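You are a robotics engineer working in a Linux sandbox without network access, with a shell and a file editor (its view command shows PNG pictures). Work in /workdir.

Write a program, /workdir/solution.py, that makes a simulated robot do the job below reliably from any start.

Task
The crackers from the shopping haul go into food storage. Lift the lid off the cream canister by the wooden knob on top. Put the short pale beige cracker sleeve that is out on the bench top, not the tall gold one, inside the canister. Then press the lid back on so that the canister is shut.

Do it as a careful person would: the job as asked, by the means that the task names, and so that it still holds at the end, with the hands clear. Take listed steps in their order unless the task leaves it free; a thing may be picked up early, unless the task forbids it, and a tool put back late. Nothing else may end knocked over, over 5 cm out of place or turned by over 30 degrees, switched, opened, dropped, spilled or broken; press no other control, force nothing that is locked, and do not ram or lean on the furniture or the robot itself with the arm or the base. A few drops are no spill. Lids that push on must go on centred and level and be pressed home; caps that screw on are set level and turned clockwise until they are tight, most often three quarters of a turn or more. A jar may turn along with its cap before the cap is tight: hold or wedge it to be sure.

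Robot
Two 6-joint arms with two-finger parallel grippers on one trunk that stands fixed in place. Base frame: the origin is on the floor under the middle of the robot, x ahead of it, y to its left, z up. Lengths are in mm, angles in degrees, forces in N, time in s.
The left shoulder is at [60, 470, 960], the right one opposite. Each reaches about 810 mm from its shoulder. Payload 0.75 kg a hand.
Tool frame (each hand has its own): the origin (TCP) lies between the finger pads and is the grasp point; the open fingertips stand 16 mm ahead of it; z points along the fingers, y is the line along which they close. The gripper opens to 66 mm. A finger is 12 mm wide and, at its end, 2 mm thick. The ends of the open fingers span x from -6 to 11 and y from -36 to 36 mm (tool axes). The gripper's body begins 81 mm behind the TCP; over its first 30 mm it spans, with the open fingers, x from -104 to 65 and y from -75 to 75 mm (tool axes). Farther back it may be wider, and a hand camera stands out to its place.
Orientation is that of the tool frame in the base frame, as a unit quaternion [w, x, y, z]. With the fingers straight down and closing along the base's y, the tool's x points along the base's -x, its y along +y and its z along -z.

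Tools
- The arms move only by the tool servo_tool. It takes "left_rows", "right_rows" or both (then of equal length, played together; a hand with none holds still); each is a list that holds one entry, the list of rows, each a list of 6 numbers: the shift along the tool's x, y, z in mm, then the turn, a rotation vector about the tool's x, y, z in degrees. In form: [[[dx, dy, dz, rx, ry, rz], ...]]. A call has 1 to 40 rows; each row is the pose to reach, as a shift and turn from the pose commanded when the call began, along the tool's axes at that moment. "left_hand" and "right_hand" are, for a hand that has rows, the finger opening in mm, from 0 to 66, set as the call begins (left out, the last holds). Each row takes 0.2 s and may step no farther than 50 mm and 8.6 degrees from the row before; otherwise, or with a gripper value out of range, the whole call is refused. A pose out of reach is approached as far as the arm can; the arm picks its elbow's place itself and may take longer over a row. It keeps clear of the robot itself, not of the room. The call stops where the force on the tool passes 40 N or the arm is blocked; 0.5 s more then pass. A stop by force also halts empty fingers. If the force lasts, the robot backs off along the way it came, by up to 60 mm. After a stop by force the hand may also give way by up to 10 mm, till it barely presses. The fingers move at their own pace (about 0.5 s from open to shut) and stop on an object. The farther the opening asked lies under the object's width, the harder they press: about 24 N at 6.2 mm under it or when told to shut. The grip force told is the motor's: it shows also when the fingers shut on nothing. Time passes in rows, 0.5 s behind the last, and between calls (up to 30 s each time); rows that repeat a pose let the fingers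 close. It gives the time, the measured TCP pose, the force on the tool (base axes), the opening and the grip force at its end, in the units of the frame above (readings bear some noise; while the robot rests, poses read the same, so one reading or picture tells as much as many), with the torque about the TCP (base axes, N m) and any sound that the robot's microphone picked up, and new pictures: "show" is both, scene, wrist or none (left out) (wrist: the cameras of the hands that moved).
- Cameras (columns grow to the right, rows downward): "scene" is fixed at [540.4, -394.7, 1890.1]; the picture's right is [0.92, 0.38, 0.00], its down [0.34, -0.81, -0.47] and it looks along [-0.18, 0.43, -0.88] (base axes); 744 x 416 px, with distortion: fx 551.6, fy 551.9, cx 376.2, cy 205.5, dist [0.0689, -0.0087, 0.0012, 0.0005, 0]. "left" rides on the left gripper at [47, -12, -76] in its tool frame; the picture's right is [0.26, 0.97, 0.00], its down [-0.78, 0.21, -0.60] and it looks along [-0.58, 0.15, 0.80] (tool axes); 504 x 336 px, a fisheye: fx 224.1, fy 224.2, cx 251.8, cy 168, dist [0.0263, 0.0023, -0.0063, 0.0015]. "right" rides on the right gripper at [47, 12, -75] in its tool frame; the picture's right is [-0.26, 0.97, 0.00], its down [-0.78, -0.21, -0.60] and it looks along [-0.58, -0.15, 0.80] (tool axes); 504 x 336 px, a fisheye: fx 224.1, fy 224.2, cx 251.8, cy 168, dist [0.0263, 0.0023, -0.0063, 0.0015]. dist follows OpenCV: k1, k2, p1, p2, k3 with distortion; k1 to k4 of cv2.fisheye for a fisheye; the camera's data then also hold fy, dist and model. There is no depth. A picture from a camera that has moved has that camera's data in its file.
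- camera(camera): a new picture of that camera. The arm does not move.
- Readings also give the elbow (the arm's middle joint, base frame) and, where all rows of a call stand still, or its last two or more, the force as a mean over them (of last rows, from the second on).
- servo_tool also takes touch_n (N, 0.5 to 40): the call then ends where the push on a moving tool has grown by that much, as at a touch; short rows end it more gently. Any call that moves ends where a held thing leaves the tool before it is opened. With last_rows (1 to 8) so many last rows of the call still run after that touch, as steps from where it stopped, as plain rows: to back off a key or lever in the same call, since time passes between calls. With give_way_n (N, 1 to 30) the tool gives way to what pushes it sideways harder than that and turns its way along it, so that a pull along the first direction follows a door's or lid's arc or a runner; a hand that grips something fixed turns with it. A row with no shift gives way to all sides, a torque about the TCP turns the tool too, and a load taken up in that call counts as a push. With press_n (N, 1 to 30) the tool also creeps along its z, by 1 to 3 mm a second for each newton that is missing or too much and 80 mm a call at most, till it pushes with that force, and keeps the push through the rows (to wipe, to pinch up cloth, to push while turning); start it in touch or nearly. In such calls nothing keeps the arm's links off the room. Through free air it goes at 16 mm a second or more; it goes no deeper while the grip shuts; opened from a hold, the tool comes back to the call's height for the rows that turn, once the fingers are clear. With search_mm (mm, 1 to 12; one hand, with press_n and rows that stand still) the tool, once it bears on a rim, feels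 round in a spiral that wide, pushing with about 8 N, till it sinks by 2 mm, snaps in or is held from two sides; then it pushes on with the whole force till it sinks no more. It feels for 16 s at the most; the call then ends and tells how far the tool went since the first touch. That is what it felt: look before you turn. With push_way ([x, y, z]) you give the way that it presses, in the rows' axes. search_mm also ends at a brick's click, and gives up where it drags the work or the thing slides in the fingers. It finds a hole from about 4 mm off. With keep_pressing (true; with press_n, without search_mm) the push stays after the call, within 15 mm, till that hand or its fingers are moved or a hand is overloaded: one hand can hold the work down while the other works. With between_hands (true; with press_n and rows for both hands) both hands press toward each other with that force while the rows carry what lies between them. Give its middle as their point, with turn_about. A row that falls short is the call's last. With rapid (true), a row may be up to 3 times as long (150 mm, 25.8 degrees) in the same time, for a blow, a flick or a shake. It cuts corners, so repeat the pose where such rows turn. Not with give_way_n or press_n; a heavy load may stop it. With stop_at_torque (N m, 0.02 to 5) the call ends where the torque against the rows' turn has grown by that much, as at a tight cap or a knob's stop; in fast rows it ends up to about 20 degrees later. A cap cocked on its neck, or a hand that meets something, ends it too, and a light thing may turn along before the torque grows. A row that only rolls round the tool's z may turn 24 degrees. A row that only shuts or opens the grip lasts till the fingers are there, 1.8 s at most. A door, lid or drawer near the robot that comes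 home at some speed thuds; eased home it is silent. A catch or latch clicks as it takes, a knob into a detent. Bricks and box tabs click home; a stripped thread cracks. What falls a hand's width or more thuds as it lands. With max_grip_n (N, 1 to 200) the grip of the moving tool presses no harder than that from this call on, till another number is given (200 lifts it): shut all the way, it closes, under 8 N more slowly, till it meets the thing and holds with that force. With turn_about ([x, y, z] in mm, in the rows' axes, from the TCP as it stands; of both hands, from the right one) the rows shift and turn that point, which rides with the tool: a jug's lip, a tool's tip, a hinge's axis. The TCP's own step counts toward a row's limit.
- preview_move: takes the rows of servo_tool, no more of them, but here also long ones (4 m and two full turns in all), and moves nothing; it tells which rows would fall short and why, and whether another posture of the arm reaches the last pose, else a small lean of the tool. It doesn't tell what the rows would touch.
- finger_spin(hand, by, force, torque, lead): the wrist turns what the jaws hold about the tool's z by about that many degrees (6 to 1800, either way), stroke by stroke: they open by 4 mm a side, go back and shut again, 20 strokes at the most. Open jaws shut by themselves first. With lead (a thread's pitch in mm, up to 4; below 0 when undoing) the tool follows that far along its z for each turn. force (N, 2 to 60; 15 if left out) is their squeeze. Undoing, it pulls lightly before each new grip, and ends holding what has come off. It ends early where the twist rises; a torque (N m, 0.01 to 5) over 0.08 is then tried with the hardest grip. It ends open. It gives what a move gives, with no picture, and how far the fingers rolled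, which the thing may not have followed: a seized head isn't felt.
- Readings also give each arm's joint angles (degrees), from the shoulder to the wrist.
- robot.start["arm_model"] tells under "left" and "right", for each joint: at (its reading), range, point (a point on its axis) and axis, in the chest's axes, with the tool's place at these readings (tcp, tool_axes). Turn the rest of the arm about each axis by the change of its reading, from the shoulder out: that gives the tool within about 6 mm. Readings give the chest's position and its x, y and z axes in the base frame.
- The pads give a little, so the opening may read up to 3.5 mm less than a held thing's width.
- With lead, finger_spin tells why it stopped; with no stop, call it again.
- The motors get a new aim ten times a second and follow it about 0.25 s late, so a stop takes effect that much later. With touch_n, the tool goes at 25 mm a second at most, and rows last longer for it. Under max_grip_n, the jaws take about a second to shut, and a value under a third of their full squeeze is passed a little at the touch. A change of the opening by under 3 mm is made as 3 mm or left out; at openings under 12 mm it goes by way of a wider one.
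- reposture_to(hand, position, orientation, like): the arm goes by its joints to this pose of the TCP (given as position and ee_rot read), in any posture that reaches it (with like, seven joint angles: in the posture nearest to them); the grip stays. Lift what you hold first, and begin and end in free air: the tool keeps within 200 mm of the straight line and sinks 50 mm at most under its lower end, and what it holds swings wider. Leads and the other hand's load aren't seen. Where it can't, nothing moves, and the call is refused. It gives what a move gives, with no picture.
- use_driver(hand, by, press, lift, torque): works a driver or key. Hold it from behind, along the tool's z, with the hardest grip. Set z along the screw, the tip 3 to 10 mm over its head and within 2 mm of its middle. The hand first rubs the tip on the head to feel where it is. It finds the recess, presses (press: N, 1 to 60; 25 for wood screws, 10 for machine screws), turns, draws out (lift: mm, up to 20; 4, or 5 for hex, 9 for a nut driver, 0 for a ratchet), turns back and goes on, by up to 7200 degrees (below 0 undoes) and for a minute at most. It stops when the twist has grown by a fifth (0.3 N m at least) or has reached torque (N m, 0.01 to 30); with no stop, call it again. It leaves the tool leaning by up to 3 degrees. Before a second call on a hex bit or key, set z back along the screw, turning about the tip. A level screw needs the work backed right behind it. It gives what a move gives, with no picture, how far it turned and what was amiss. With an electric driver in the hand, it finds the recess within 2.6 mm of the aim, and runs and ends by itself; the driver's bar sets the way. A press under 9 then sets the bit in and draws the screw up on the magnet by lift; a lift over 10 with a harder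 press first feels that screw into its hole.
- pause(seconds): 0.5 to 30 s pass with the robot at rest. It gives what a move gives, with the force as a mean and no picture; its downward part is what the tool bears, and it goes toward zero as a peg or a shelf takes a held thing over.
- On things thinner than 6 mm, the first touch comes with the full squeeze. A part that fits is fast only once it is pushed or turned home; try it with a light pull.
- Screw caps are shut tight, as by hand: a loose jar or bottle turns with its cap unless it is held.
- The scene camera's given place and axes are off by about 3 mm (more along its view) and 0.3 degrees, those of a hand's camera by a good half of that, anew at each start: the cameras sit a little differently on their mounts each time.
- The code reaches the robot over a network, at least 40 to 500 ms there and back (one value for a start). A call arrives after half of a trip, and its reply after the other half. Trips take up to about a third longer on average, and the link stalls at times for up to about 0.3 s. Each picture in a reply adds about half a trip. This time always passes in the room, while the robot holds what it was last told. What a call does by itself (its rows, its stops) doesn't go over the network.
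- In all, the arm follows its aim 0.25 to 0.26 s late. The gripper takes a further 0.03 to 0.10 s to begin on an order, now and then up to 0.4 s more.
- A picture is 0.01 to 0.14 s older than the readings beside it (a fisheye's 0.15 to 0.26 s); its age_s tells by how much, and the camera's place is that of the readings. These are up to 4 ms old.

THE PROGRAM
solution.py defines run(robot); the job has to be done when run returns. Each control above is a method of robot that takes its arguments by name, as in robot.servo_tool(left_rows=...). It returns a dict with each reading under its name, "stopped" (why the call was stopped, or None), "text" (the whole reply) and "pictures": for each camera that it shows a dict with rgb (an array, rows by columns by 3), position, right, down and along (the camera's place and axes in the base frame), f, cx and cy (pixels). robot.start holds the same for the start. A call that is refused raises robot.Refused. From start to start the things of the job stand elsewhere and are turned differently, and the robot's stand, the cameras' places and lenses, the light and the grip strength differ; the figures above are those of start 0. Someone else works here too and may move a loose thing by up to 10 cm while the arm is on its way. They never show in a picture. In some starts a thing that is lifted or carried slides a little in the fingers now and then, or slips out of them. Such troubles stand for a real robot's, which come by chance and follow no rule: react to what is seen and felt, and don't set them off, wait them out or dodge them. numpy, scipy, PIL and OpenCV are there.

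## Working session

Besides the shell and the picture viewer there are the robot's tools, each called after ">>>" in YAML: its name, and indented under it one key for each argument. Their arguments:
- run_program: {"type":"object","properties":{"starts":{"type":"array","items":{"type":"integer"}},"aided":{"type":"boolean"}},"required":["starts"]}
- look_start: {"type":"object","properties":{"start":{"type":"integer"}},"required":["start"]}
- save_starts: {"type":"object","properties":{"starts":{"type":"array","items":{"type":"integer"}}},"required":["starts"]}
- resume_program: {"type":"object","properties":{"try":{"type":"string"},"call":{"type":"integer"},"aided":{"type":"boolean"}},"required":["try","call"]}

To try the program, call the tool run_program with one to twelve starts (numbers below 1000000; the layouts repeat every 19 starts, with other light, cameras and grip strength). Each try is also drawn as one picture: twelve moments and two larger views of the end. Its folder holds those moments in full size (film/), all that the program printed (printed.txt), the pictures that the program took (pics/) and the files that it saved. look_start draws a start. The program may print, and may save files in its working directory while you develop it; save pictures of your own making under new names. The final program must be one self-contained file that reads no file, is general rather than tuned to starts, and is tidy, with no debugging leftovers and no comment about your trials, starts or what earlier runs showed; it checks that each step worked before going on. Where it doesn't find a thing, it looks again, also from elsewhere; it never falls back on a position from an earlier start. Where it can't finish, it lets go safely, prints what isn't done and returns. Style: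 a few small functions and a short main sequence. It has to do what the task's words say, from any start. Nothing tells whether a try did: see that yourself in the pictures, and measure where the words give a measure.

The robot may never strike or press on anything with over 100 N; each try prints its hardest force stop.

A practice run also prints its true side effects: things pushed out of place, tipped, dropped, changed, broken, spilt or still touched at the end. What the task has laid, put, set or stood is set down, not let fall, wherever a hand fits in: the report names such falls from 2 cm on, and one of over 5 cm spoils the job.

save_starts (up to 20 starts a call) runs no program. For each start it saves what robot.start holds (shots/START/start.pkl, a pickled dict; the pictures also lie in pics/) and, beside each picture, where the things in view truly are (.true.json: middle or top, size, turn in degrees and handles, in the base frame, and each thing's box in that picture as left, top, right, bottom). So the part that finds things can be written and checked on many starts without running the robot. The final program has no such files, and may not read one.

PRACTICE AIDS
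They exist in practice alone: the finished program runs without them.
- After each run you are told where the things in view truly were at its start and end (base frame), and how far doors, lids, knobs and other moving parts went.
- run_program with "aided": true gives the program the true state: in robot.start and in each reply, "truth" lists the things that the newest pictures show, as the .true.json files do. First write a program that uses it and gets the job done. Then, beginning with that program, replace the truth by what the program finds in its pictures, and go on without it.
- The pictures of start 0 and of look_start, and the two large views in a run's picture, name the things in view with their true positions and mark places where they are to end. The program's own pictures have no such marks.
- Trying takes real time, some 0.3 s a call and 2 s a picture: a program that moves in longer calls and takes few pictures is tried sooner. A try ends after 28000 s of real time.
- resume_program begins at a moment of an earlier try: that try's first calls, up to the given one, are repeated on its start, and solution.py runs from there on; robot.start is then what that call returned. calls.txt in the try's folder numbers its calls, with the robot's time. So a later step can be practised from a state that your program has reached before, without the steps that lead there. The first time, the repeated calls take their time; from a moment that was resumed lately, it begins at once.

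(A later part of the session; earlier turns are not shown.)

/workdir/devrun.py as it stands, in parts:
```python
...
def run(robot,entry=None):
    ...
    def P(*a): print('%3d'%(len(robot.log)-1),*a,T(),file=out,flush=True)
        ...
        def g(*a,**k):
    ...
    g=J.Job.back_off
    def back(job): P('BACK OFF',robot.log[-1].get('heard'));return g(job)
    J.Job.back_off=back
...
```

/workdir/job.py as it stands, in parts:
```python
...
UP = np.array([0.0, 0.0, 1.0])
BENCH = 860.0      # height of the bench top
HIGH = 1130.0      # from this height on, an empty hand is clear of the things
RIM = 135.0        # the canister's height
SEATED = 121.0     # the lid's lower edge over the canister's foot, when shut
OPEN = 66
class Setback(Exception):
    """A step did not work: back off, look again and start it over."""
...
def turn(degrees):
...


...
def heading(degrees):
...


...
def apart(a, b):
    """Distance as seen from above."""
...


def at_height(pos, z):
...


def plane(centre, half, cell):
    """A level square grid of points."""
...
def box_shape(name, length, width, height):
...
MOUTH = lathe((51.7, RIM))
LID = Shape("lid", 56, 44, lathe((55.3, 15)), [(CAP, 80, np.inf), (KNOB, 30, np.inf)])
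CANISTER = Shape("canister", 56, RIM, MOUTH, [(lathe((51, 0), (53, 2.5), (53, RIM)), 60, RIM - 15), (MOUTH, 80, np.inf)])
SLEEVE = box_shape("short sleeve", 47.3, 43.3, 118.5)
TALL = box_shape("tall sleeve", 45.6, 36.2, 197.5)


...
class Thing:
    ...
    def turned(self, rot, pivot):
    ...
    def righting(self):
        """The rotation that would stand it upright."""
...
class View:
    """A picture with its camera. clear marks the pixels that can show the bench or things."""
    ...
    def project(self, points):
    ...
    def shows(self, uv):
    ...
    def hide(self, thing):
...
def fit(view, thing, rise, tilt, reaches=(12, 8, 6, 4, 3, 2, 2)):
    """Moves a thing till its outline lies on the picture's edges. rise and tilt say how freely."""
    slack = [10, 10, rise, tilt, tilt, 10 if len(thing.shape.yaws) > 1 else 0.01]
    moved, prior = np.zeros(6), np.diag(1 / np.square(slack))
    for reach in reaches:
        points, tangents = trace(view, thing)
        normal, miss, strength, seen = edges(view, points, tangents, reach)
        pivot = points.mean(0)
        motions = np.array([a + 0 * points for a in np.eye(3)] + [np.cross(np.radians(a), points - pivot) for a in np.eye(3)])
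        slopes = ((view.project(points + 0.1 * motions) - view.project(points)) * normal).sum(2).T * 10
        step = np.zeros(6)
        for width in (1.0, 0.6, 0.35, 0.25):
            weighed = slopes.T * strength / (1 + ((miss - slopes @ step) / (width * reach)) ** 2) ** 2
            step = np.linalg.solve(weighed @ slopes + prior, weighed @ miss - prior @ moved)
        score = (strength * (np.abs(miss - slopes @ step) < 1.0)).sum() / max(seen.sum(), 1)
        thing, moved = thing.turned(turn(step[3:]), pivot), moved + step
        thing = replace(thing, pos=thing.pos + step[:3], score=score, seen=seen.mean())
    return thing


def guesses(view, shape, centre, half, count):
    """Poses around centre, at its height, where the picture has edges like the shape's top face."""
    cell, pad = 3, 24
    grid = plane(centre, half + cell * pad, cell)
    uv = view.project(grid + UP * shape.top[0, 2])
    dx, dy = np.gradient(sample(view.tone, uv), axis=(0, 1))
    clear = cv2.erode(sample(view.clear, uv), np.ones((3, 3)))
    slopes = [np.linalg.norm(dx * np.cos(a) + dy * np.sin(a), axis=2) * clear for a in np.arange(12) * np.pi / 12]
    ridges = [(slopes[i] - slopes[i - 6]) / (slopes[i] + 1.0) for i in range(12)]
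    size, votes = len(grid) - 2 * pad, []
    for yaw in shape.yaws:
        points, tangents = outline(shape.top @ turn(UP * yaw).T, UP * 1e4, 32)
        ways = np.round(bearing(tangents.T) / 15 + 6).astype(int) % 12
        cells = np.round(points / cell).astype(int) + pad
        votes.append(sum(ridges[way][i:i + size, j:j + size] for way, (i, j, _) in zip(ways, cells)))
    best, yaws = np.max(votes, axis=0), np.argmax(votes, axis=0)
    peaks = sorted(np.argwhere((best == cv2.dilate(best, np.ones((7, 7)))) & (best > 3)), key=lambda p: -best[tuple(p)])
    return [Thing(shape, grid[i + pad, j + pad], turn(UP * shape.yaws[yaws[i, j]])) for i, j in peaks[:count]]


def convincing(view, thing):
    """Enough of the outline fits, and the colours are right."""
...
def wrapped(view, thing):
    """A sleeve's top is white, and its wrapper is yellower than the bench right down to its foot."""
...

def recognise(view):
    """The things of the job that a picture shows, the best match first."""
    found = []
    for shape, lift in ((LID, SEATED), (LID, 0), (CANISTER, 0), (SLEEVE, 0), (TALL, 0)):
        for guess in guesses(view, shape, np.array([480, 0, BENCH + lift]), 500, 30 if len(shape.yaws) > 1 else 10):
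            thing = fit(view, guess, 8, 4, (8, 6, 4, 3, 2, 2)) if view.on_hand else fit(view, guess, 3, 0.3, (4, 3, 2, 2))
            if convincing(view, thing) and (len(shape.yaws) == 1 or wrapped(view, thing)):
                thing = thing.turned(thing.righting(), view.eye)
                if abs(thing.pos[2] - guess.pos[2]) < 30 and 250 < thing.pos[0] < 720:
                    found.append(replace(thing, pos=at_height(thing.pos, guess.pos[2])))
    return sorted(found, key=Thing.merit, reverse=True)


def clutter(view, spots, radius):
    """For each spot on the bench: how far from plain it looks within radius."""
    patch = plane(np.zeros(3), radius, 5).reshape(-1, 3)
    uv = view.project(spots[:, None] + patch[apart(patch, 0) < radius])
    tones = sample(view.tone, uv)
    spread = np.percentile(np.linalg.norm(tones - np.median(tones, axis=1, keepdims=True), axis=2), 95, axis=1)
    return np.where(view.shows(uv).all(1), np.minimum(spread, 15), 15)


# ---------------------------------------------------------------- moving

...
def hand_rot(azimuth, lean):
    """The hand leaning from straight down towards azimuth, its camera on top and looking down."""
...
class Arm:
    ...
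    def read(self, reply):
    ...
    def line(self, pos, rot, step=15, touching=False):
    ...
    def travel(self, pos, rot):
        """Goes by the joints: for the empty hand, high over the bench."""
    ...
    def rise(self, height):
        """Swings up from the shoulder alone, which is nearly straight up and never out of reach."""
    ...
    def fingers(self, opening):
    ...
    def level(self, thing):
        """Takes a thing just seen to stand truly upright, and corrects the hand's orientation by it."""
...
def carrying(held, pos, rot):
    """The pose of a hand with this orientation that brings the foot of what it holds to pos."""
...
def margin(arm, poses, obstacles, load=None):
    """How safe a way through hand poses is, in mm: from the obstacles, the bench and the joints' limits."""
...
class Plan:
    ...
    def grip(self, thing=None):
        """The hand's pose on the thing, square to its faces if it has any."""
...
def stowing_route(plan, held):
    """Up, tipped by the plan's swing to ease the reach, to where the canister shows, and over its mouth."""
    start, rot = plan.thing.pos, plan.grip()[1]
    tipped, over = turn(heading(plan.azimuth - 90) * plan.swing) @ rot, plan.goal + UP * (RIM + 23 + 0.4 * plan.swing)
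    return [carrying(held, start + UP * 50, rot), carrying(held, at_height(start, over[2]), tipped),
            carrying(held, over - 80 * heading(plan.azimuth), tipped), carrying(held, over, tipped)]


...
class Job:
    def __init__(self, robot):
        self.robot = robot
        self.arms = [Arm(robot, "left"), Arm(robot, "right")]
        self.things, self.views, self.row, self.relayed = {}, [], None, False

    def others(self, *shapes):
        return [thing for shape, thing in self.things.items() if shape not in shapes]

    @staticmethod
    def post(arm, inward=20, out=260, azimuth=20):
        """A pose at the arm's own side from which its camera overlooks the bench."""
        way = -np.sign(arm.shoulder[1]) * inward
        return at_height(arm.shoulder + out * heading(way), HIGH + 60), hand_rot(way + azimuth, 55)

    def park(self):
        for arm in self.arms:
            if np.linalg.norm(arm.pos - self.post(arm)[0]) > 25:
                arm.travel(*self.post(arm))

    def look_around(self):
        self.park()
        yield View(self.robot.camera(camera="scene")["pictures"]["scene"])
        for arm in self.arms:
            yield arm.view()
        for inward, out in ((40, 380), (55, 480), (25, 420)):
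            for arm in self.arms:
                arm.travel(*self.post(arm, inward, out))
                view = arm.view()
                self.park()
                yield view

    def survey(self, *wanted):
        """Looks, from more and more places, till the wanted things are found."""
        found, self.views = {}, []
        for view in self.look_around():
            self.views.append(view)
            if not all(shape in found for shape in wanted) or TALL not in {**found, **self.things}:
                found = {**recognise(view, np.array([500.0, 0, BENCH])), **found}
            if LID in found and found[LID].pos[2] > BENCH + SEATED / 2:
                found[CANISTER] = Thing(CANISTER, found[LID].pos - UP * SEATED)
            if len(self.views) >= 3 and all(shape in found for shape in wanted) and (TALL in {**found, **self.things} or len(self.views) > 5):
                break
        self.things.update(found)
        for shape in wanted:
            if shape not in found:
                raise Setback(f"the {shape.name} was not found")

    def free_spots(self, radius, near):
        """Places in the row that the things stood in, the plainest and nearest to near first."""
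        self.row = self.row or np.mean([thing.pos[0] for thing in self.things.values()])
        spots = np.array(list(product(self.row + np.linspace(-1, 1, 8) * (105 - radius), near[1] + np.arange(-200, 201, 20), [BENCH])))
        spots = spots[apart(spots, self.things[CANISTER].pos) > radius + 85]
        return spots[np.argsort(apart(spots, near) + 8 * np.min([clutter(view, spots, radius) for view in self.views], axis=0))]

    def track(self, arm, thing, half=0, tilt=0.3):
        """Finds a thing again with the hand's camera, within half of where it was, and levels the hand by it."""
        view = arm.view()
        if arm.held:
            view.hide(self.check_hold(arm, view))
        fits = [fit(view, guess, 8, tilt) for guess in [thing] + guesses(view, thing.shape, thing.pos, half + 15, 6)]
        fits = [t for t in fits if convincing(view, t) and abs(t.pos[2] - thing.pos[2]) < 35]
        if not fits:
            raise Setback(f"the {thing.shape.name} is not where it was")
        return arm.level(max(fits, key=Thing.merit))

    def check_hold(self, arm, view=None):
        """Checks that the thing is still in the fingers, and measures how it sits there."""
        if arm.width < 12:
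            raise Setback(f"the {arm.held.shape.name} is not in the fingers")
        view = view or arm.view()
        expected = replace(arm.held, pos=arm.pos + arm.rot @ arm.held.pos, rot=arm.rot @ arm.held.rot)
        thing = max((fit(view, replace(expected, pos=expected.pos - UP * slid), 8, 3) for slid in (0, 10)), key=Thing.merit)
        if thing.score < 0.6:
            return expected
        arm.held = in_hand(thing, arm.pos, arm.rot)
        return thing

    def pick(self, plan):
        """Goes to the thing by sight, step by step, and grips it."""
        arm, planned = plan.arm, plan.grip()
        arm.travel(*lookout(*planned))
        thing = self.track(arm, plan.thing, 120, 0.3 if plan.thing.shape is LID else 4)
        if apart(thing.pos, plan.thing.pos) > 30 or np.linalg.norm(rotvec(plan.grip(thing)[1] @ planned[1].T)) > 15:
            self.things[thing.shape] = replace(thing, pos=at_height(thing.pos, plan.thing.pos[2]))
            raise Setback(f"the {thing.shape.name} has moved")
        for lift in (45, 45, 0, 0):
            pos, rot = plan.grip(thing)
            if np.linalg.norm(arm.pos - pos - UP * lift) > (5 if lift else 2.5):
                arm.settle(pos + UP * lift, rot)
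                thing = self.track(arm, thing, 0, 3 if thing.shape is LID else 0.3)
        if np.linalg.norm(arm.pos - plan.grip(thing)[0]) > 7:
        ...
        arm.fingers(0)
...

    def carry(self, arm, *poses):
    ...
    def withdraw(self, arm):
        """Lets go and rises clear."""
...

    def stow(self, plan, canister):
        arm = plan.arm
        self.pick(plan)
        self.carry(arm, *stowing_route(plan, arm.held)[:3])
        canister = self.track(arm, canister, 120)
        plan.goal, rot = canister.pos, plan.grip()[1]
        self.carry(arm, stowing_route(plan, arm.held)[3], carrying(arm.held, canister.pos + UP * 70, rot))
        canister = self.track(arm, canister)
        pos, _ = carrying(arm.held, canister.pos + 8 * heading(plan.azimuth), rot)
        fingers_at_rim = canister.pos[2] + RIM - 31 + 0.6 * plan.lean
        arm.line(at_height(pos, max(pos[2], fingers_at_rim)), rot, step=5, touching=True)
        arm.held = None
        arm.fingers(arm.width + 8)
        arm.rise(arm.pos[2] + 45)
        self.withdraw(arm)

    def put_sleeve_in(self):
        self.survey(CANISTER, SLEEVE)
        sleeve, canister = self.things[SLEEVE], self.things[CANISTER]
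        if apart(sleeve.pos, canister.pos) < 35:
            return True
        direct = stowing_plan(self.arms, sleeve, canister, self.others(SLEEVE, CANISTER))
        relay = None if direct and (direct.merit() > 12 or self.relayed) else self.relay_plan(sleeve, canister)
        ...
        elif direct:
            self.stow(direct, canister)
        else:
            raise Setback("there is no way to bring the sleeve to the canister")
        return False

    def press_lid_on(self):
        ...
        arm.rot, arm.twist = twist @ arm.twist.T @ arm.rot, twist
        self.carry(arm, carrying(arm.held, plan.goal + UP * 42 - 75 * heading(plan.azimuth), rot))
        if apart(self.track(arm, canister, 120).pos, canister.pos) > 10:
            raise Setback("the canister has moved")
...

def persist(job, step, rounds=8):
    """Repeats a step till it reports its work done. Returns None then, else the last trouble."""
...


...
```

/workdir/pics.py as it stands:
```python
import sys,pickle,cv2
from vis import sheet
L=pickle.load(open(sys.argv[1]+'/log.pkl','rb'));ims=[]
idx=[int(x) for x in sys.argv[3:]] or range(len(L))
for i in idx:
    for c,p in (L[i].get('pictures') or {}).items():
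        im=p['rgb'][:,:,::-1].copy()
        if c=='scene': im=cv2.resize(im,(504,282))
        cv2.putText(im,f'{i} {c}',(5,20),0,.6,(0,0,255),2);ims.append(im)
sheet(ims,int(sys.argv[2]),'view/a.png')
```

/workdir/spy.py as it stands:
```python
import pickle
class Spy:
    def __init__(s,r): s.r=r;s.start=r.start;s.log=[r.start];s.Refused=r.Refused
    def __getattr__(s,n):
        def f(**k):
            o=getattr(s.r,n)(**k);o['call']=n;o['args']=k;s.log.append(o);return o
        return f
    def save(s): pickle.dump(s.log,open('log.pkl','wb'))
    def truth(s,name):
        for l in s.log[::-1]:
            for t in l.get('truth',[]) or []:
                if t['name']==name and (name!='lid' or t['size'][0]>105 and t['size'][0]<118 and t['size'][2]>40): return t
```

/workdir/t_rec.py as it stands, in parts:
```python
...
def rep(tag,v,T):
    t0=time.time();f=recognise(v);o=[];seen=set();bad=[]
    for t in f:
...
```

View /workdir/view/a.png

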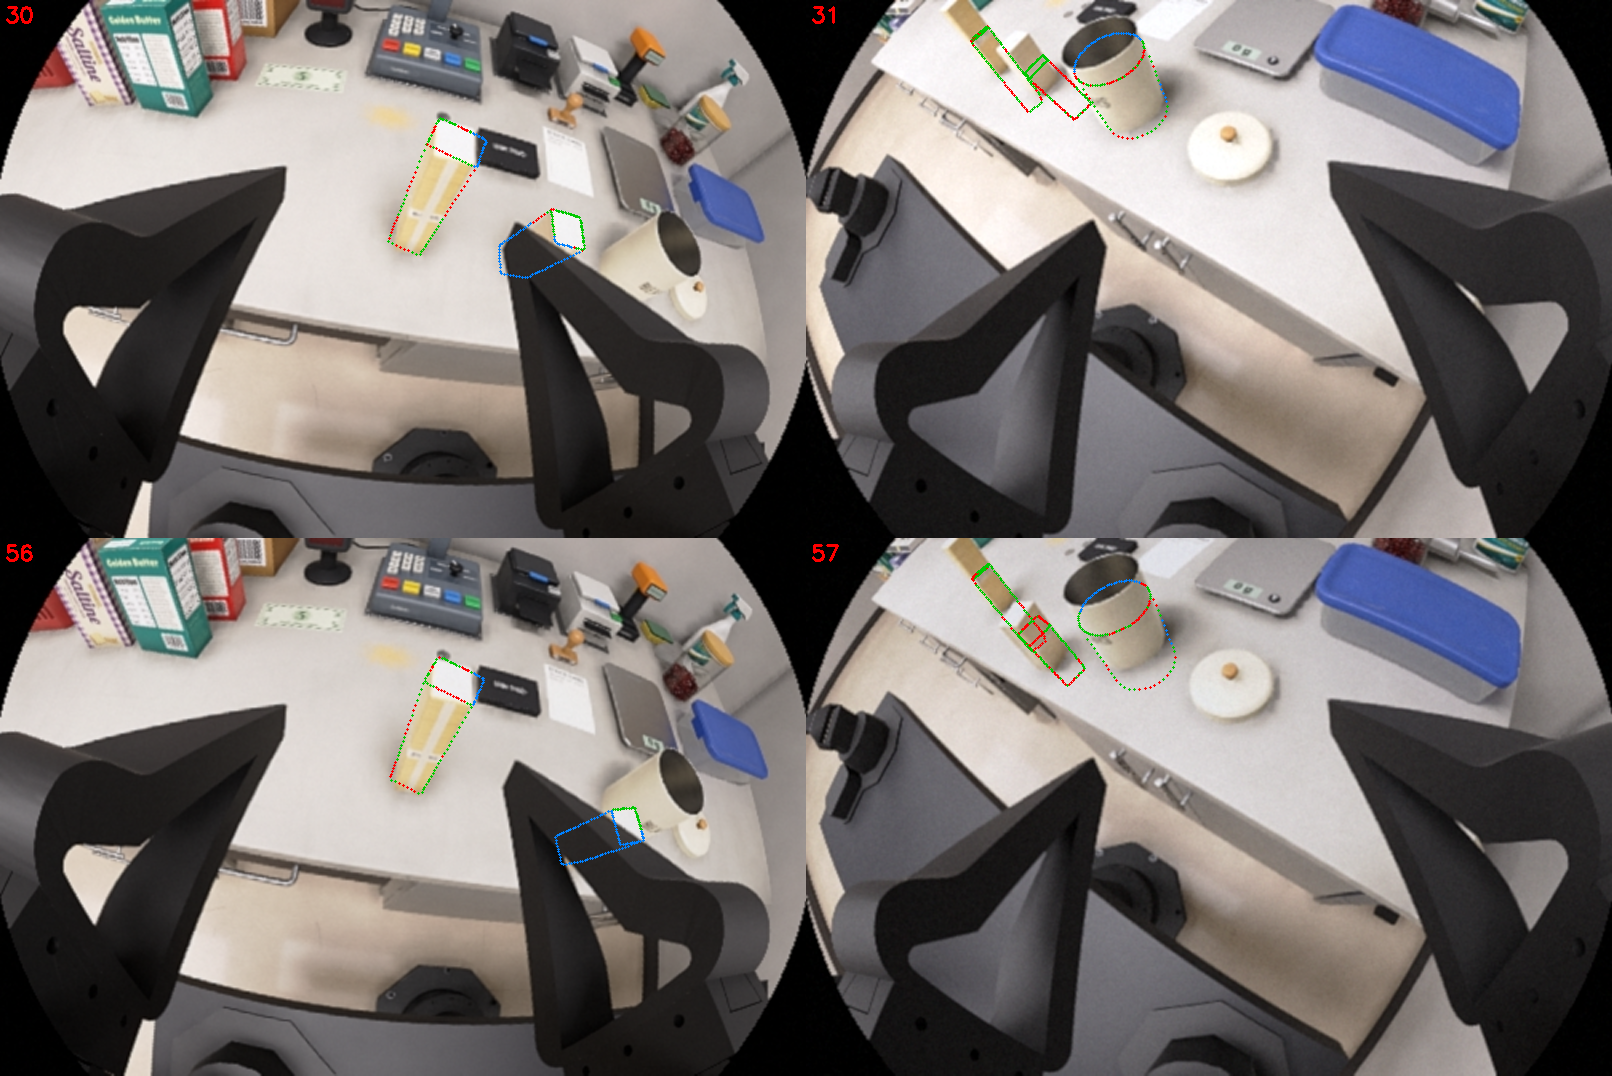

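```bash
cd /workdir; python - <<'E'
s=open('job.py').read()
def rep(a,b,new):
    global s
    i=s.index(a);j=s.index(b,i);s=s[:i]+new+s[j:]
s=s.replace('''    return [Thing(shape, grid[i + pad, j + pad], turn(UP * shape.yaws[yaws[i, j]])) for i, j in peaks[:count]]
''','''    return [Thing(shape, grid[i + pad, j + pad], turn(UP * (shape.yaws[yaws[i, j]] + quarter)))
            for i, j in peaks[:count] for quarter in shape.yaws[::9]]
''')
s=s.replace('''TALL = box_shape("tall sleeve", 45.6, 36.2, 197.5)
''','''STOWED = replace(SLEEVE, name="sleeve in the canister", parts=SLEEVE.parts[1:])
TALL = box_shape("tall sleeve", 45.6, 36.2, 197.5)
''')
rep("def recognise(view)","def clutter(",'''def recognise(view):
    """Whatever in a picture looks like a thing of the job."""
    for shape, lift in ((LID, SEATED), (LID, 0), (CANISTER, 0), (SLEEVE, 0), (TALL, 0)):
        for guess in guesses(view, shape, np.array([480, 0, BENCH + lift]), 500, 30 if len(shape.yaws) > 1 else 10):
            thing = fit(view, guess, 8, 4, (8, 6, 4, 3, 2, 2)) if view.on_hand else fit(view, guess, 3, 0.3, (4, 3, 2, 2))
            if thing.seen > 0.4 + 0.3 * view.on_hand and convincing(view, thing) and (len(shape.yaws) == 1 or wrapped(view, thing)):
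                thing = thing.turned(thing.righting(), view.eye)
                if abs(thing.pos[2] - guess.pos[2]) < 30 and 250 < thing.pos[0] < 720:
                    yield replace(thing, pos=at_height(thing.pos, guess.pos[2]), score=thing.score - 0.1 * view.on_hand)


def sort_out(sightings):
    """The best sighting of each thing; where two explain the same place, the better one."""
    things = {}
    for thing in sorted(sightings, key=Thing.merit, reverse=True):
        if all(apart(thing.pos, other.pos) > 0.8 * (thing.shape.radius + other.shape.radius) + 15 for other in things.values()):
            things.setdefault(thing.shape, thing)
    if LID in things and things[LID].pos[2] > BENCH + SEATED / 2:
        things[CANISTER] = Thing(CANISTER, things[LID].pos - UP * SEATED)
    return things


''')
rep("    @staticmethod\n    def post","    def free_spots",'''    @staticmethod
    def post(arm, aside=380):
        """A pose at the arm's own side from which its camera overlooks the bench."""
        side = np.sign(arm.shoulder[1])
        return np.array([290, side * aside, HIGH + 60]), hand_rot(-side * 15, 55)

    def park(self):
        for arm in self.arms:
            if np.linalg.norm(arm.pos - self.post(arm)[0]) > 25:
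                arm.travel(*self.post(arm))

    def look_around(self):
        self.park()
        yield View(self.robot.camera(camera="scene")["pictures"]["scene"])
        for aside, arm in product((380, 220, 60), self.arms):
            arm.travel(*self.post(arm, aside))
            view = arm.view()
            self.park()
            yield view

    def survey(self, *wanted):
        """Looks, from more and more places, till the wanted things are found."""
        sightings, self.sighted, self.views = self.sighted, [], []
        for view in self.look_around():
            self.views.append(view)
            sightings += recognise(view)
            found = sort_out(sightings)
            self.things.update(found)
            missing = [shape for shape in wanted if shape not in found]
            if not missing and (TALL in self.things and self.row and len(self.views) > 0 or len(self.views) >= (3 if TALL in self.things else 5)):
                return
        if missing:
            raise Setback(f"the {missing[0].name} was not found")

''')
s=s.replace("self.things, self.views, self.row, self.relayed = {}, [], None, False","self.things, self.views, self.sighted, self.row, self.relayed, self.stowed = {}, [], [], None, False, False")
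s=s.replace('''            self.things[thing.shape] = replace(thing, pos=at_height(thing.pos, plan.thing.pos[2]))
''','''            self.sighted = [replace(thing, pos=at_height(thing.pos, plan.thing.pos[2]), score=2)]
''')
rep("    def track(","    def check_hold",'''    def track(self, arm, thing, half=0, tilt=0.3):
        """Finds a thing again with the hand's camera, within half of where it was, and levels the hand by it."""
        view = self.look_past_load(arm) if arm.held else arm.view()
        starts = [thing] + guesses(view, thing.shape, thing.pos, half + 15, 6)
        fits = [fit(view, guess, 2 if arm.held else 8, tilt) for guess in starts]
        fits = [t for t in fits if convincing(view, t) and abs(t.pos[2] - thing.pos[2]) < 35]
        if not fits:
            raise Setback(f"the {thing.shape.name} is not where it was")
        return arm.level(max(fits, key=Thing.merit))

    def look_past_load(self, arm):
        view = arm.view()
        view.hide(self.check_hold(arm, view))
        return view

    def sight_canister(self, arm, canister, over):
        """Carries the load to a place near over where it leaves the canister's mouth in view, and finds that."""
        view, obstacles = self.look_past_load(arm), self.others(arm.held.shape)

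        def merit(place):
            return view.shows(view.project(canister.place(MOUTH)[None] - place + arm.pos)).mean() - apart(place, over) / 400

        for place in sorted(plane(over, 150, 25).reshape(-1, 3), key=merit, reverse=True):
            if margin(arm, [(arm.pos, arm.rot), (place, arm.rot), (over, arm.rot)], obstacles, arm.held) > 5:
                self.carry(arm, (place, arm.rot))
                break
        return self.track(arm, canister, 120)

''')
rep("    def stow(","    def put_sleeve_in",'''    def stow(self, plan, canister):
        arm = plan.arm
        self.pick(plan)
        plan.goal, rot = at_height(canister.pos, plan.thing.pos[2]), plan.grip()[1]
        lifted, high, over = stowing_route(plan, arm.held)
        self.carry(arm, lifted, high)
        plan.goal = self.sight_canister(arm, replace(canister, pos=plan.goal), over[0]).pos
        self.carry(arm, stowing_route(plan, arm.held)[2], carrying(arm.held, plan.goal + UP * 70, rot))
        self.check_hold(arm)
        pos, _ = carrying(arm.held, plan.goal + 10 * heading(plan.azimuth), rot)
        fingers_at_rim = plan.goal[2] + RIM - 31 + 0.6 * plan.lean
        arm.line(at_height(pos, max(pos[2], fingers_at_rim)), rot, step=5, touching=True)
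        sleeve, arm.held = arm.pos + arm.rot @ arm.held.pos, None
        arm.fingers(arm.width + 8)
        arm.rise(arm.pos[2] + 45)
        arm.fingers(OPEN)
        self.track(arm, Thing(STOWED, at_height(sleeve, plan.goal[2] + 4), plan.thing.rot), 20)
        self.withdraw(arm)

''')
s=s.replace('''        if apart(sleeve.pos, canister.pos) < 35:
            return True
''','')
s=s.replace('''            self.stow(direct, canister)
''','''            self.stow(direct, canister)
            return True
''')
s=s.replace('''    """Up, tipped by the plan's swing to ease the reach, to where the canister shows, and over its mouth."""''','''    """Up, tipped by the plan's swing to ease the reach, and over the canister's mouth."""''')
s=s.replace('''    return [carrying(held, start + UP * 50, rot), carrying(held, at_height(start, over[2]), tipped),
            carrying(held, over - 80 * heading(plan.azimuth), tipped), carrying(held, over, tipped)]''','''    return [carrying(held, start + UP * 50, rot), carrying(held, at_height(start, over[2]), tipped), carrying(held, over, tipped)]''')
s=s.replace('''        self.carry(arm, carrying(arm.held, plan.goal + UP * 42 - 75 * heading(plan.azimuth), rot))
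        if apart(self.track(arm, canister, 120).pos, canister.pos) > 10:''','''        if apart(self.sight_canister(arm, canister, carrying(arm.held, plan.goal + UP * 42, rot)[0]).pos, canister.pos) > 10:''')
s=s.replace("(1, fit(view, replace(expected, pos=expected.pos - UP * slid), 8, 3)","XX")
s=s.replace("pos=expected.pos - UP * slid), 8, 3)","pos=expected.pos - UP * slid), 8, 2)")
s=s.replace("def persist(job, step, rounds=8)","def persist(job, step, rounds=6)")
open('job.py','w').write(s)
E
sed -i 's/f=recognise(v);/f=sorted(recognise(v),key=Thing.merit,reverse=True);/' t_rec.py; python t_rec.py runs/011_start0 5 6 7 29 30 31
```

```text
5 scene lid 0.94/1.00 d7; sho 0.88/1.00 d10; tal 0.85/1.00 d14  ## FALSE lid 498,-5,860 0.66/1.00
6 left tal 0.83/0.83 d16 
7 right  
29 scene can 0.96/1.00 d8; lid 0.98/0.75 d6; sho 0.92/1.00 d10; tal 0.85/1.00 d14 
30 left tal 0.81/0.83 d15 
31 right lid 0.68/1.00 d30 
```

>>> run_program:
  starts: [0]
  aided: true

```text
start 0: the program ran to its end; ended at 360 s after 136 calls; force stops 0; side effects: none; picture: runs/012_start0/film.png
truly, at the start (base frame, mm): canister middle [501.0, -45.0, 927.0], turned -90.0 degrees; chicken cracker sleeve middle [481.0, 155.0, 920.0], turned -90.0 degrees; lid middle [501.0, -45.0, 1003.0], turned -90.0 degrees; butter cracker sleeve middle [491.0, 325.0, 959.0], turned -90.0 degrees
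truly, at the end (base frame, mm): canister middle [501.0, -45.0, 927.0], turned -91.0 degrees; chicken cracker sleeve middle [506.0, -49.0, 924.0], turned -73.0 degrees; butter cracker sleeve middle [491.0, 325.0, 959.0], turned -90.0 degrees; lid middle [501.0, -45.0, 1003.0], turned -92.0 degrees
truly, parts that move: clip turns from 0 (shut) to 100 (open) degrees: 0 at the start, 0 to 0 on the way, 0 at the end; ink pad lid turns from 0 (shut) to 180 (open) degrees: -0 at the start, -0 to -0 on the way, -0 at the end; print key slides from 0 (shut) to 3 (open) mm: -0 at the start, -0 to -0 on the way, -0 at the end; bench scale tare button slides from 0 (shut) to 2 (open) mm: -0 at the start, -0 to -0 on the way, -0 at the end; right bench cupboard door turns from 0 (shut) to 108 (open) degrees: 0 at the start, 0 to 0 on the way, 0 at the end; cash key slides from 0 (shut) to 3 (open) mm: -0 at the start, -0 to -0 on the way, -0 at the end; total key slides from 0 (shut) to 3 (open) mm: -0 at the start, -0 to -0 on the way, -0 at the end; no sale key slides from 0 (shut) to 3 (open) mm: -0 at the start, -0 to -0 on the way, -0 at the end
```

```bash
cd /workdir; cat runs/012_start0/dev.txt | cut -c1-200 | sed -n '21,$p'; python pics.py runs/012_start0 4 $(seq 72 136)
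```

```text
 62 survey 1 views 1.1s lid [ 497 -234  860] 1.00; short [428  60 860] 0.72; tall  [494 312 860] 0.81; canis [504 -54 860] 0.96  | lid 498,-228,882/0 can 501,-45,927/0 slv 428,69,920/0
 62 PICK right short sleeve az 18 lean 42 swing 16 merit 16.3 goal [503.6 -53.7 860. ]  | lid 498,-228,882/0 can 501,-45,927/0 slv 428,69,920/0
 65    see short sleeve [414.1  83.9 854.7] r[ 3.5  2.5 16.6] 0.98/1.00 tcp [ 348.1   32.9 1125.6]  | lid 498,-228,882/0 can 501,-45,927/0 slv 428,69,920/0
 68    see short sleeve [426.2  66.1 862.3] r[ 0.  -0.  14.7] 0.87/1.00 tcp [ 428.5   69.1 1006.1]  | lid 498,-228,882/0 can 501,-45,927/0 slv 428,69,920/0
 70    see short sleeve [426.2  66.3 862. ] r[ 0.   0.  14.6] 0.89/1.00 tcp [ 426.4   65.5 1012.3]  | lid 498,-228,882/0 can 501,-45,927/0 slv 428,69,920/0
 74    see short sleeve [426.   65.3 859.5] r[-0.  -0.  14.6] 0.87/0.97 tcp [425.8  66.9 966.5]  | lid 498,-228,882/0 can 501,-45,927/0 slv 428,69,920/0
 76    held short sleeve [426.5  64.9 860.1] r[ 0.1 -0.2 14. ] 0.88/0.62 in hand [-70.9   2.9  79.3] w 43.4  | lid 498,-228,882/0 can 501,-45,927/0 slv 428,70,920/0
 79    held short sleeve [ 423.3   67.3 1020. ] r[  3.3 -15.6  15.5] 0.77/0.63 in hand [-70.    0.7  78.9] w 43.4  | lid 498,-228,882/0 can 501,-45,927/0 slv 410,66,1079/16
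 81    held short sleeve [ 353.1   18.8 1020.4] r[  2.1 -15.5  14.1] 0.98/0.67 in hand [-73.9   2.9  81.4] w 43.4  | lid 498,-228,882/0 can 501,-45,927/0 slv 341,20,1082/16
 81    see canister [496.  -51.9 854.5] r[ 0.   0.2 -0. ] 0.85/0.68 tcp [ 324.5   13.6 1126.5]  | lid 498,-228,882/0 can 501,-45,927/0 slv 341,20,1082/16
 84    held short sleeve [497.1 -53.3 928.3] r[-0.9 -0.4 14. ] 0.78/0.68 in hand [-72.2   2.6  79.8] w 43.4  | lid 498,-228,882/0 can 501,-45,927/0 slv 498,-49,984/2
 85    touch err [ 0.5 -1.1  2.7] w 43.4 ['pop']  | lid 498,-228,882/0 can 501,-45,927/0 slv 508,-46,935/2
 89    see sleeve in the canister [506.5 -51.5 863.4] r[-0.  -0.  14.1] 0.78/1.00 tcp [ 505.7  -51.4 1034.8]  | lid 498,-228,882/0 can 501,-45,927/0 slv 506,-49,924/0
 93 survey 1 views 1.1s lid [ 497 -234  860] 0.99; short [428  60 860] 0.72; tall  [494 312 860] 0.88; canis [502 -51 860] 0.96  | lid 498,-228,882/0 can 501,-45,927/0 slv 506,-49,924/0
 97    see canister [496.2 -27.4 873.9] r[ 4.2  1.4 -0.1] 0.95/1.00 tcp [ 481.5 -112.8 1133.8]  | lid 498,-228,882/0 can 501,-45,927/0 slv 506,-49,924/0
101    see canister [501.6 -47.2 870.9] r[-0.  -0.  -0.1] 1.00/1.00 tcp [ 505.5  -48.4 1092.2]  | lid 498,-228,882/0 can 501,-45,927/0 slv 506,-49,924/0
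105    see canister [502.4 -47.4 871.3] r[-0.  -0.  -0.1] 0.98/0.80 tcp [ 501.2  -46.9 1059.2]  | lid 498,-228,882/0 can 501,-45,927/0 slv 506,-49,924/0
106 PICK right lid az 68 lean 32 swing 0 merit 21.2 goal [502.2 -50.6 981. ]  | lid 498,-228,882/0 can 501,-45,927/0 slv 506,-49,924/0
108    see lid [ 501.4 -208.6  872.5] r[ 0. -0. -0.] 0.81/1.00 tcp [ 469.6 -295.5 1137. ]  | lid 498,-228,882/0 can 501,-45,927/0 slv 506,-49,924/0
112    see lid [ 500.  -225.4  867.7] r[3.8 0.8 0. ] 1.00/0.89 tcp [ 499.3 -210.3  959.6]  | lid 498,-228,882/0 can 501,-45,927/0 slv 506,-49,924/0
115    see lid [ 504.4 -232.5  869.5] r[ 0.1 -0.2 -0. ] 1.00/0.90 tcp [ 500.5 -232.7  957.2]  | lid 498,-228,882/0 can 501,-45,927/0 slv 506,-49,924/0
118    see lid [ 505.4 -233.9  869.8] r[-0.5 -0.3 -0. ] 1.00/0.80 tcp [ 504.6 -234.   914.5]  | lid 498,-228,882/0 can 501,-45,927/0 slv 506,-49,924/0
120    held lid [ 507.  -234.2  870.3] r[ 0.  -0.1  0. ] 1.00/0.48 in hand [-23.2   2.6  38. ] w 19.6  | lid 500,-228,882/0 can 501,-45,927/0 slv 506,-49,924/0
122    held lid [ 507.5 -232.6 1034.6] r[-1.3 -1.5  0.7] 0.98/0.49 in hand [-23.5   2.7  38.2] w 19.6  | lid 503,-229,1046/2 can 501,-45,927/0 slv 506,-49,924/0
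124    held lid [ 553.4 -171.7 1028. ] r[-1.   1.1  0.9] 1.00/0.50 in hand [-23.7   1.2  38.2] w 19.4  | lid 551,-168,1039/2 can 501,-45,927/0 slv 506,-49,924/0
124    see canister [509.4 -45.3 871.1] r[-0.1 -0.1 -0.1] 0.94/0.82 tcp [ 551.6 -170.3 1072.9]  | lid 551,-168,1039/2 can 501,-45,927/0 slv 506,-49,924/0
126    held lid [ 502.5  -46.8 1028.2] r[-0.8  0.4  0.8] 0.94/0.49 in hand [-23.8   1.5  38.3] w 19.4  | lid 501,-44,1040/1 can 501,-45,927/0 slv 506,-49,924/0
127    settle err [ 0.2  2.7 -3.1] w 19.4 ['pop']  | lid 500,-42,1019/0 can 501,-45,927/0 slv 506,-49,924/0
128    settle err [ 0.2  1.6 -0.9] w 19.4 ['pop']  | lid 500,-43,1021/0 can 501,-45,927/0 slv 506,-49,924/0
129    settle err [ 0.4  0.4 -1.5] w 19.4 ['pop']  | lid 500,-44,1021/1 can 501,-45,927/0 slv 506,-49,924/0
130    settle err [-0.1  0.   0.2] w 19.4 ['pop']  | lid 500,-44,1022/1 can 501,-45,927/0 slv 506,-49,924/0
131    touch err [-0.4 -0.6  0.3] w 19.4 []  | lid 500,-45,1014/1 can 501,-45,927/0 slv 506,-49,924/0
132    touch err [ 1.1 -0.7 -3. ] w 19.4 ['snap']  | lid 501,-45,1003/1 can 501,-45,927/0 slv 506,-49,924/0
136 end  | lid 501,-45,1003/0 can 501,-45,927/0 slv 506,-49,924/0
```

View /workdir/view/a.png

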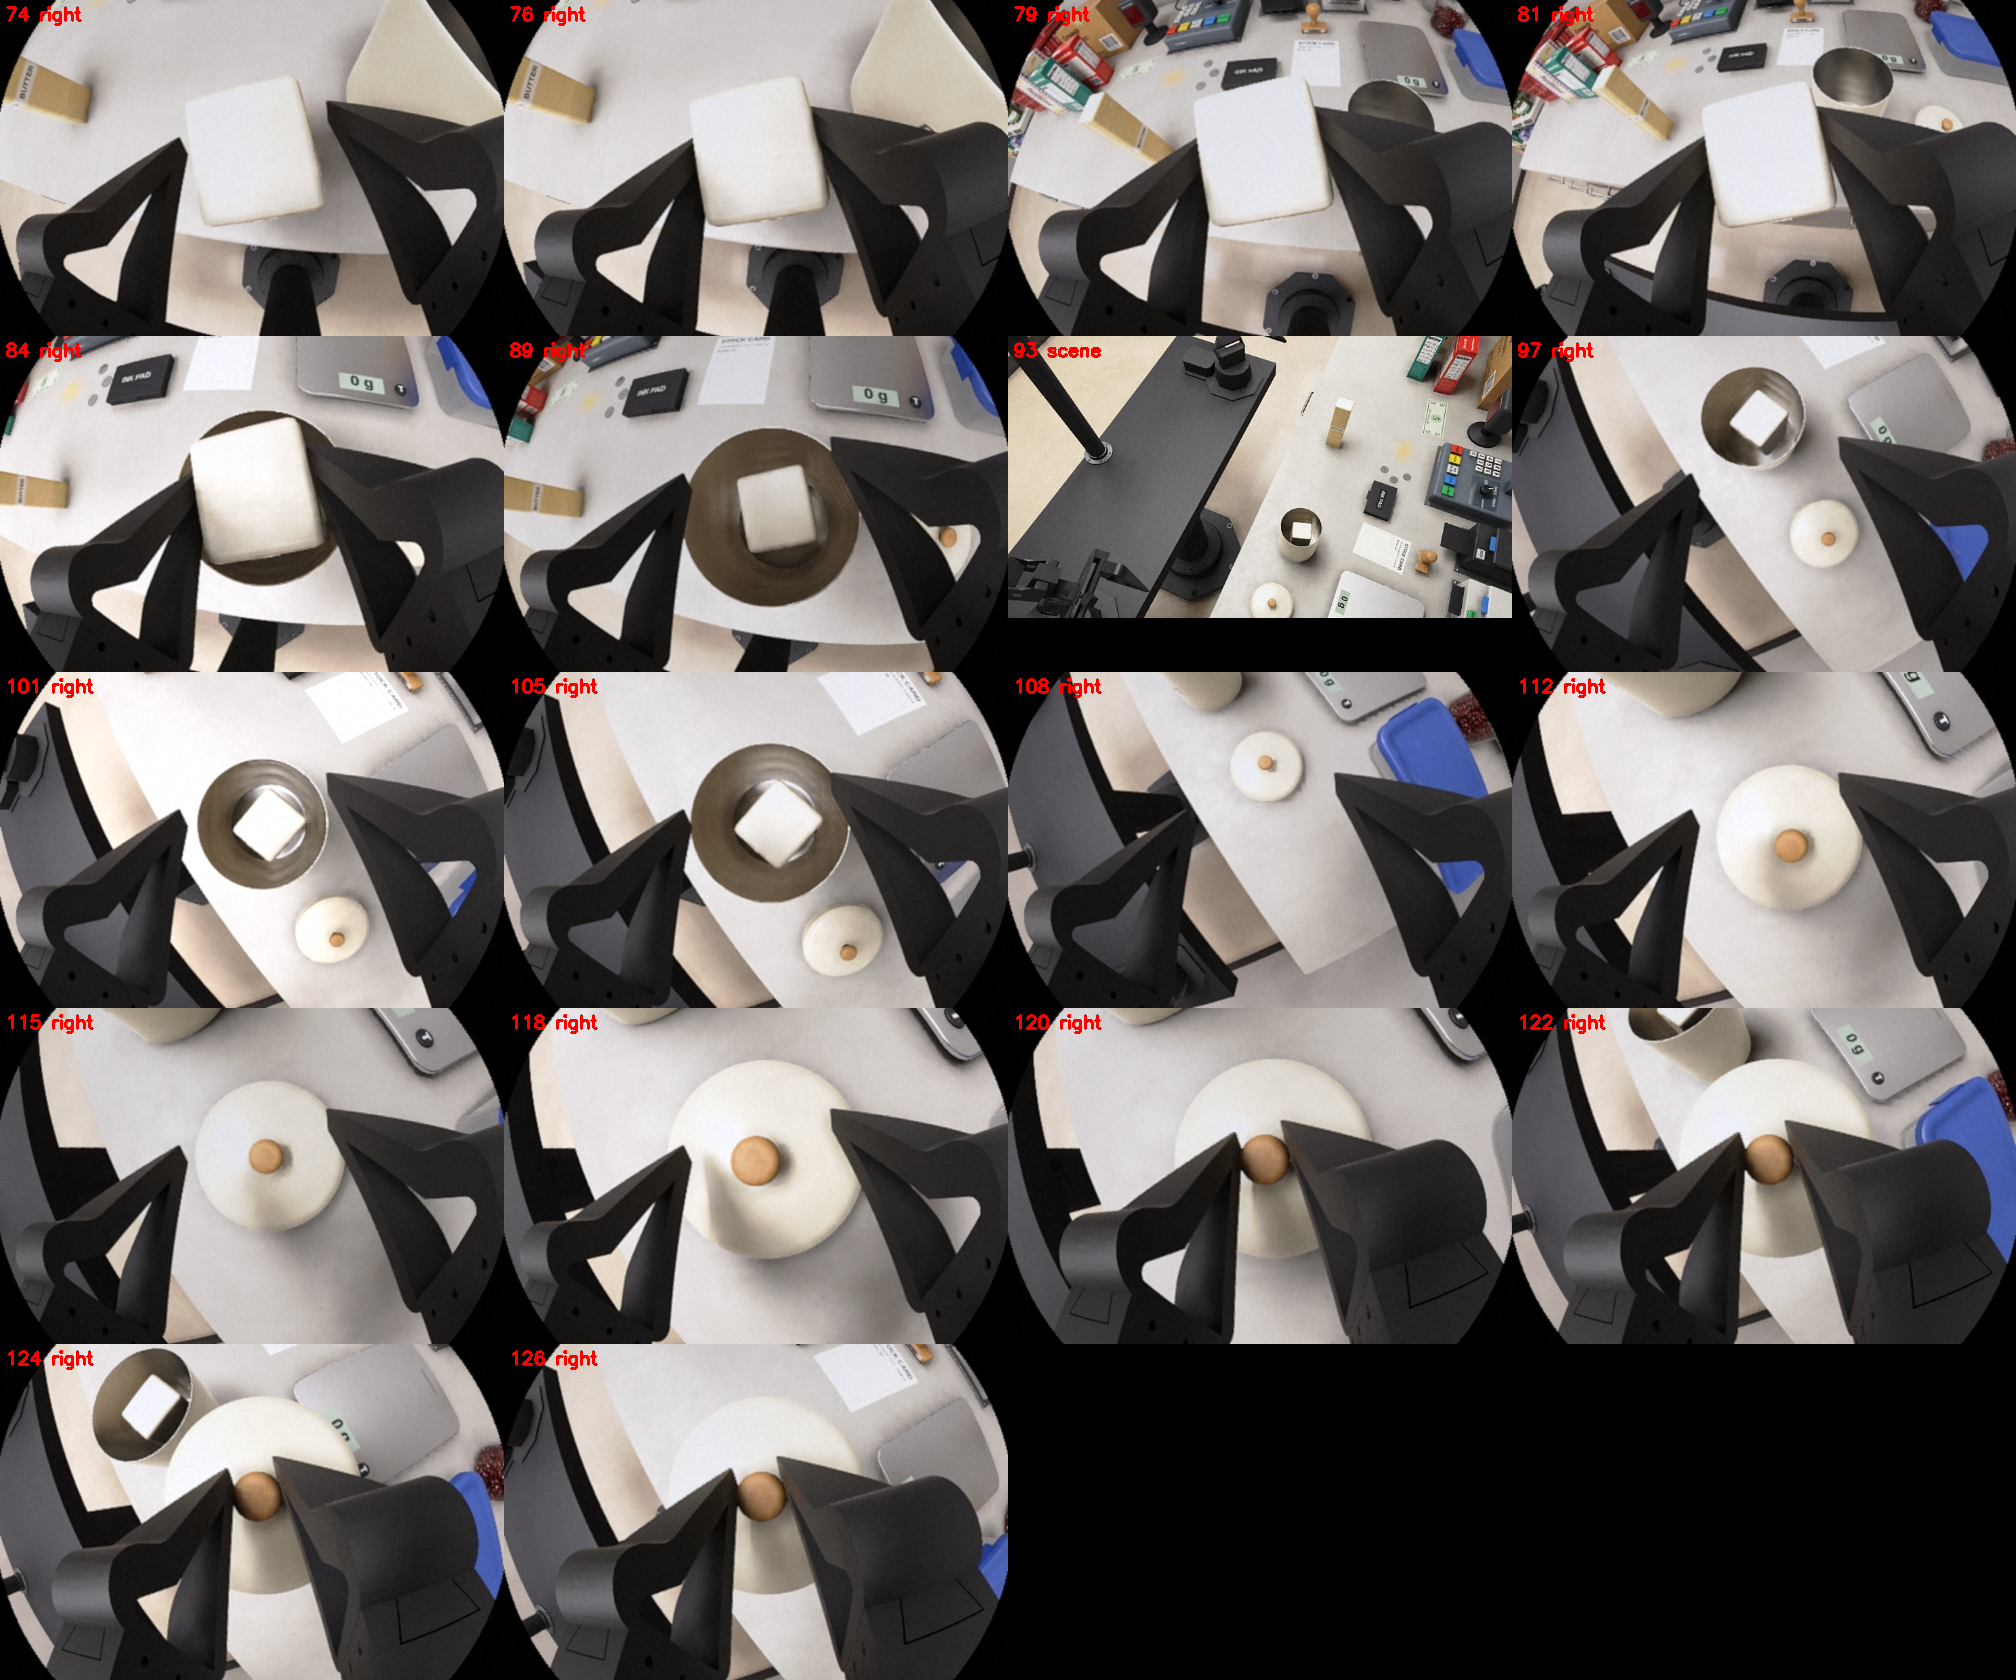

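```bash
cd /workdir; python - <<'E'
s=open('job.py').read()
s=s.replace('''            if margin(arm, [(arm.pos, arm.rot), (place, arm.rot), (over, arm.rot)], obstacles, arm.held) > 5:''','''            if place[0] > self.row - 100 and margin(arm, [(arm.pos, arm.rot), (place, arm.rot), (over, arm.rot)], obstacles, arm.held) > 5:''')
s=s.replace("[0]).pos, canister.pos) > 10:","[0]).pos, canister.pos) > 18:")
s=s.replace("score = (strength * (np.abs(miss - slopes @ step) < 1.0)).sum()","score = (strength * (np.abs(miss - slopes @ step) < max(1, 170 / np.linalg.norm(pivot - view.eye)))).sum()")
open('job.py','w').write(s)
s=open('devrun.py').read()
s=s.replace("def back(job): P('BACK OFF',robot.log[-1].get('heard'));return g(job)","def back(job): P('BACK OFF',sys.exc_info()[1],robot.log[-1].get('heard'));return g(job)")
open('devrun.py','w').write(s)
E
cp job.py job_v1.py
```

```text
(no output)
```

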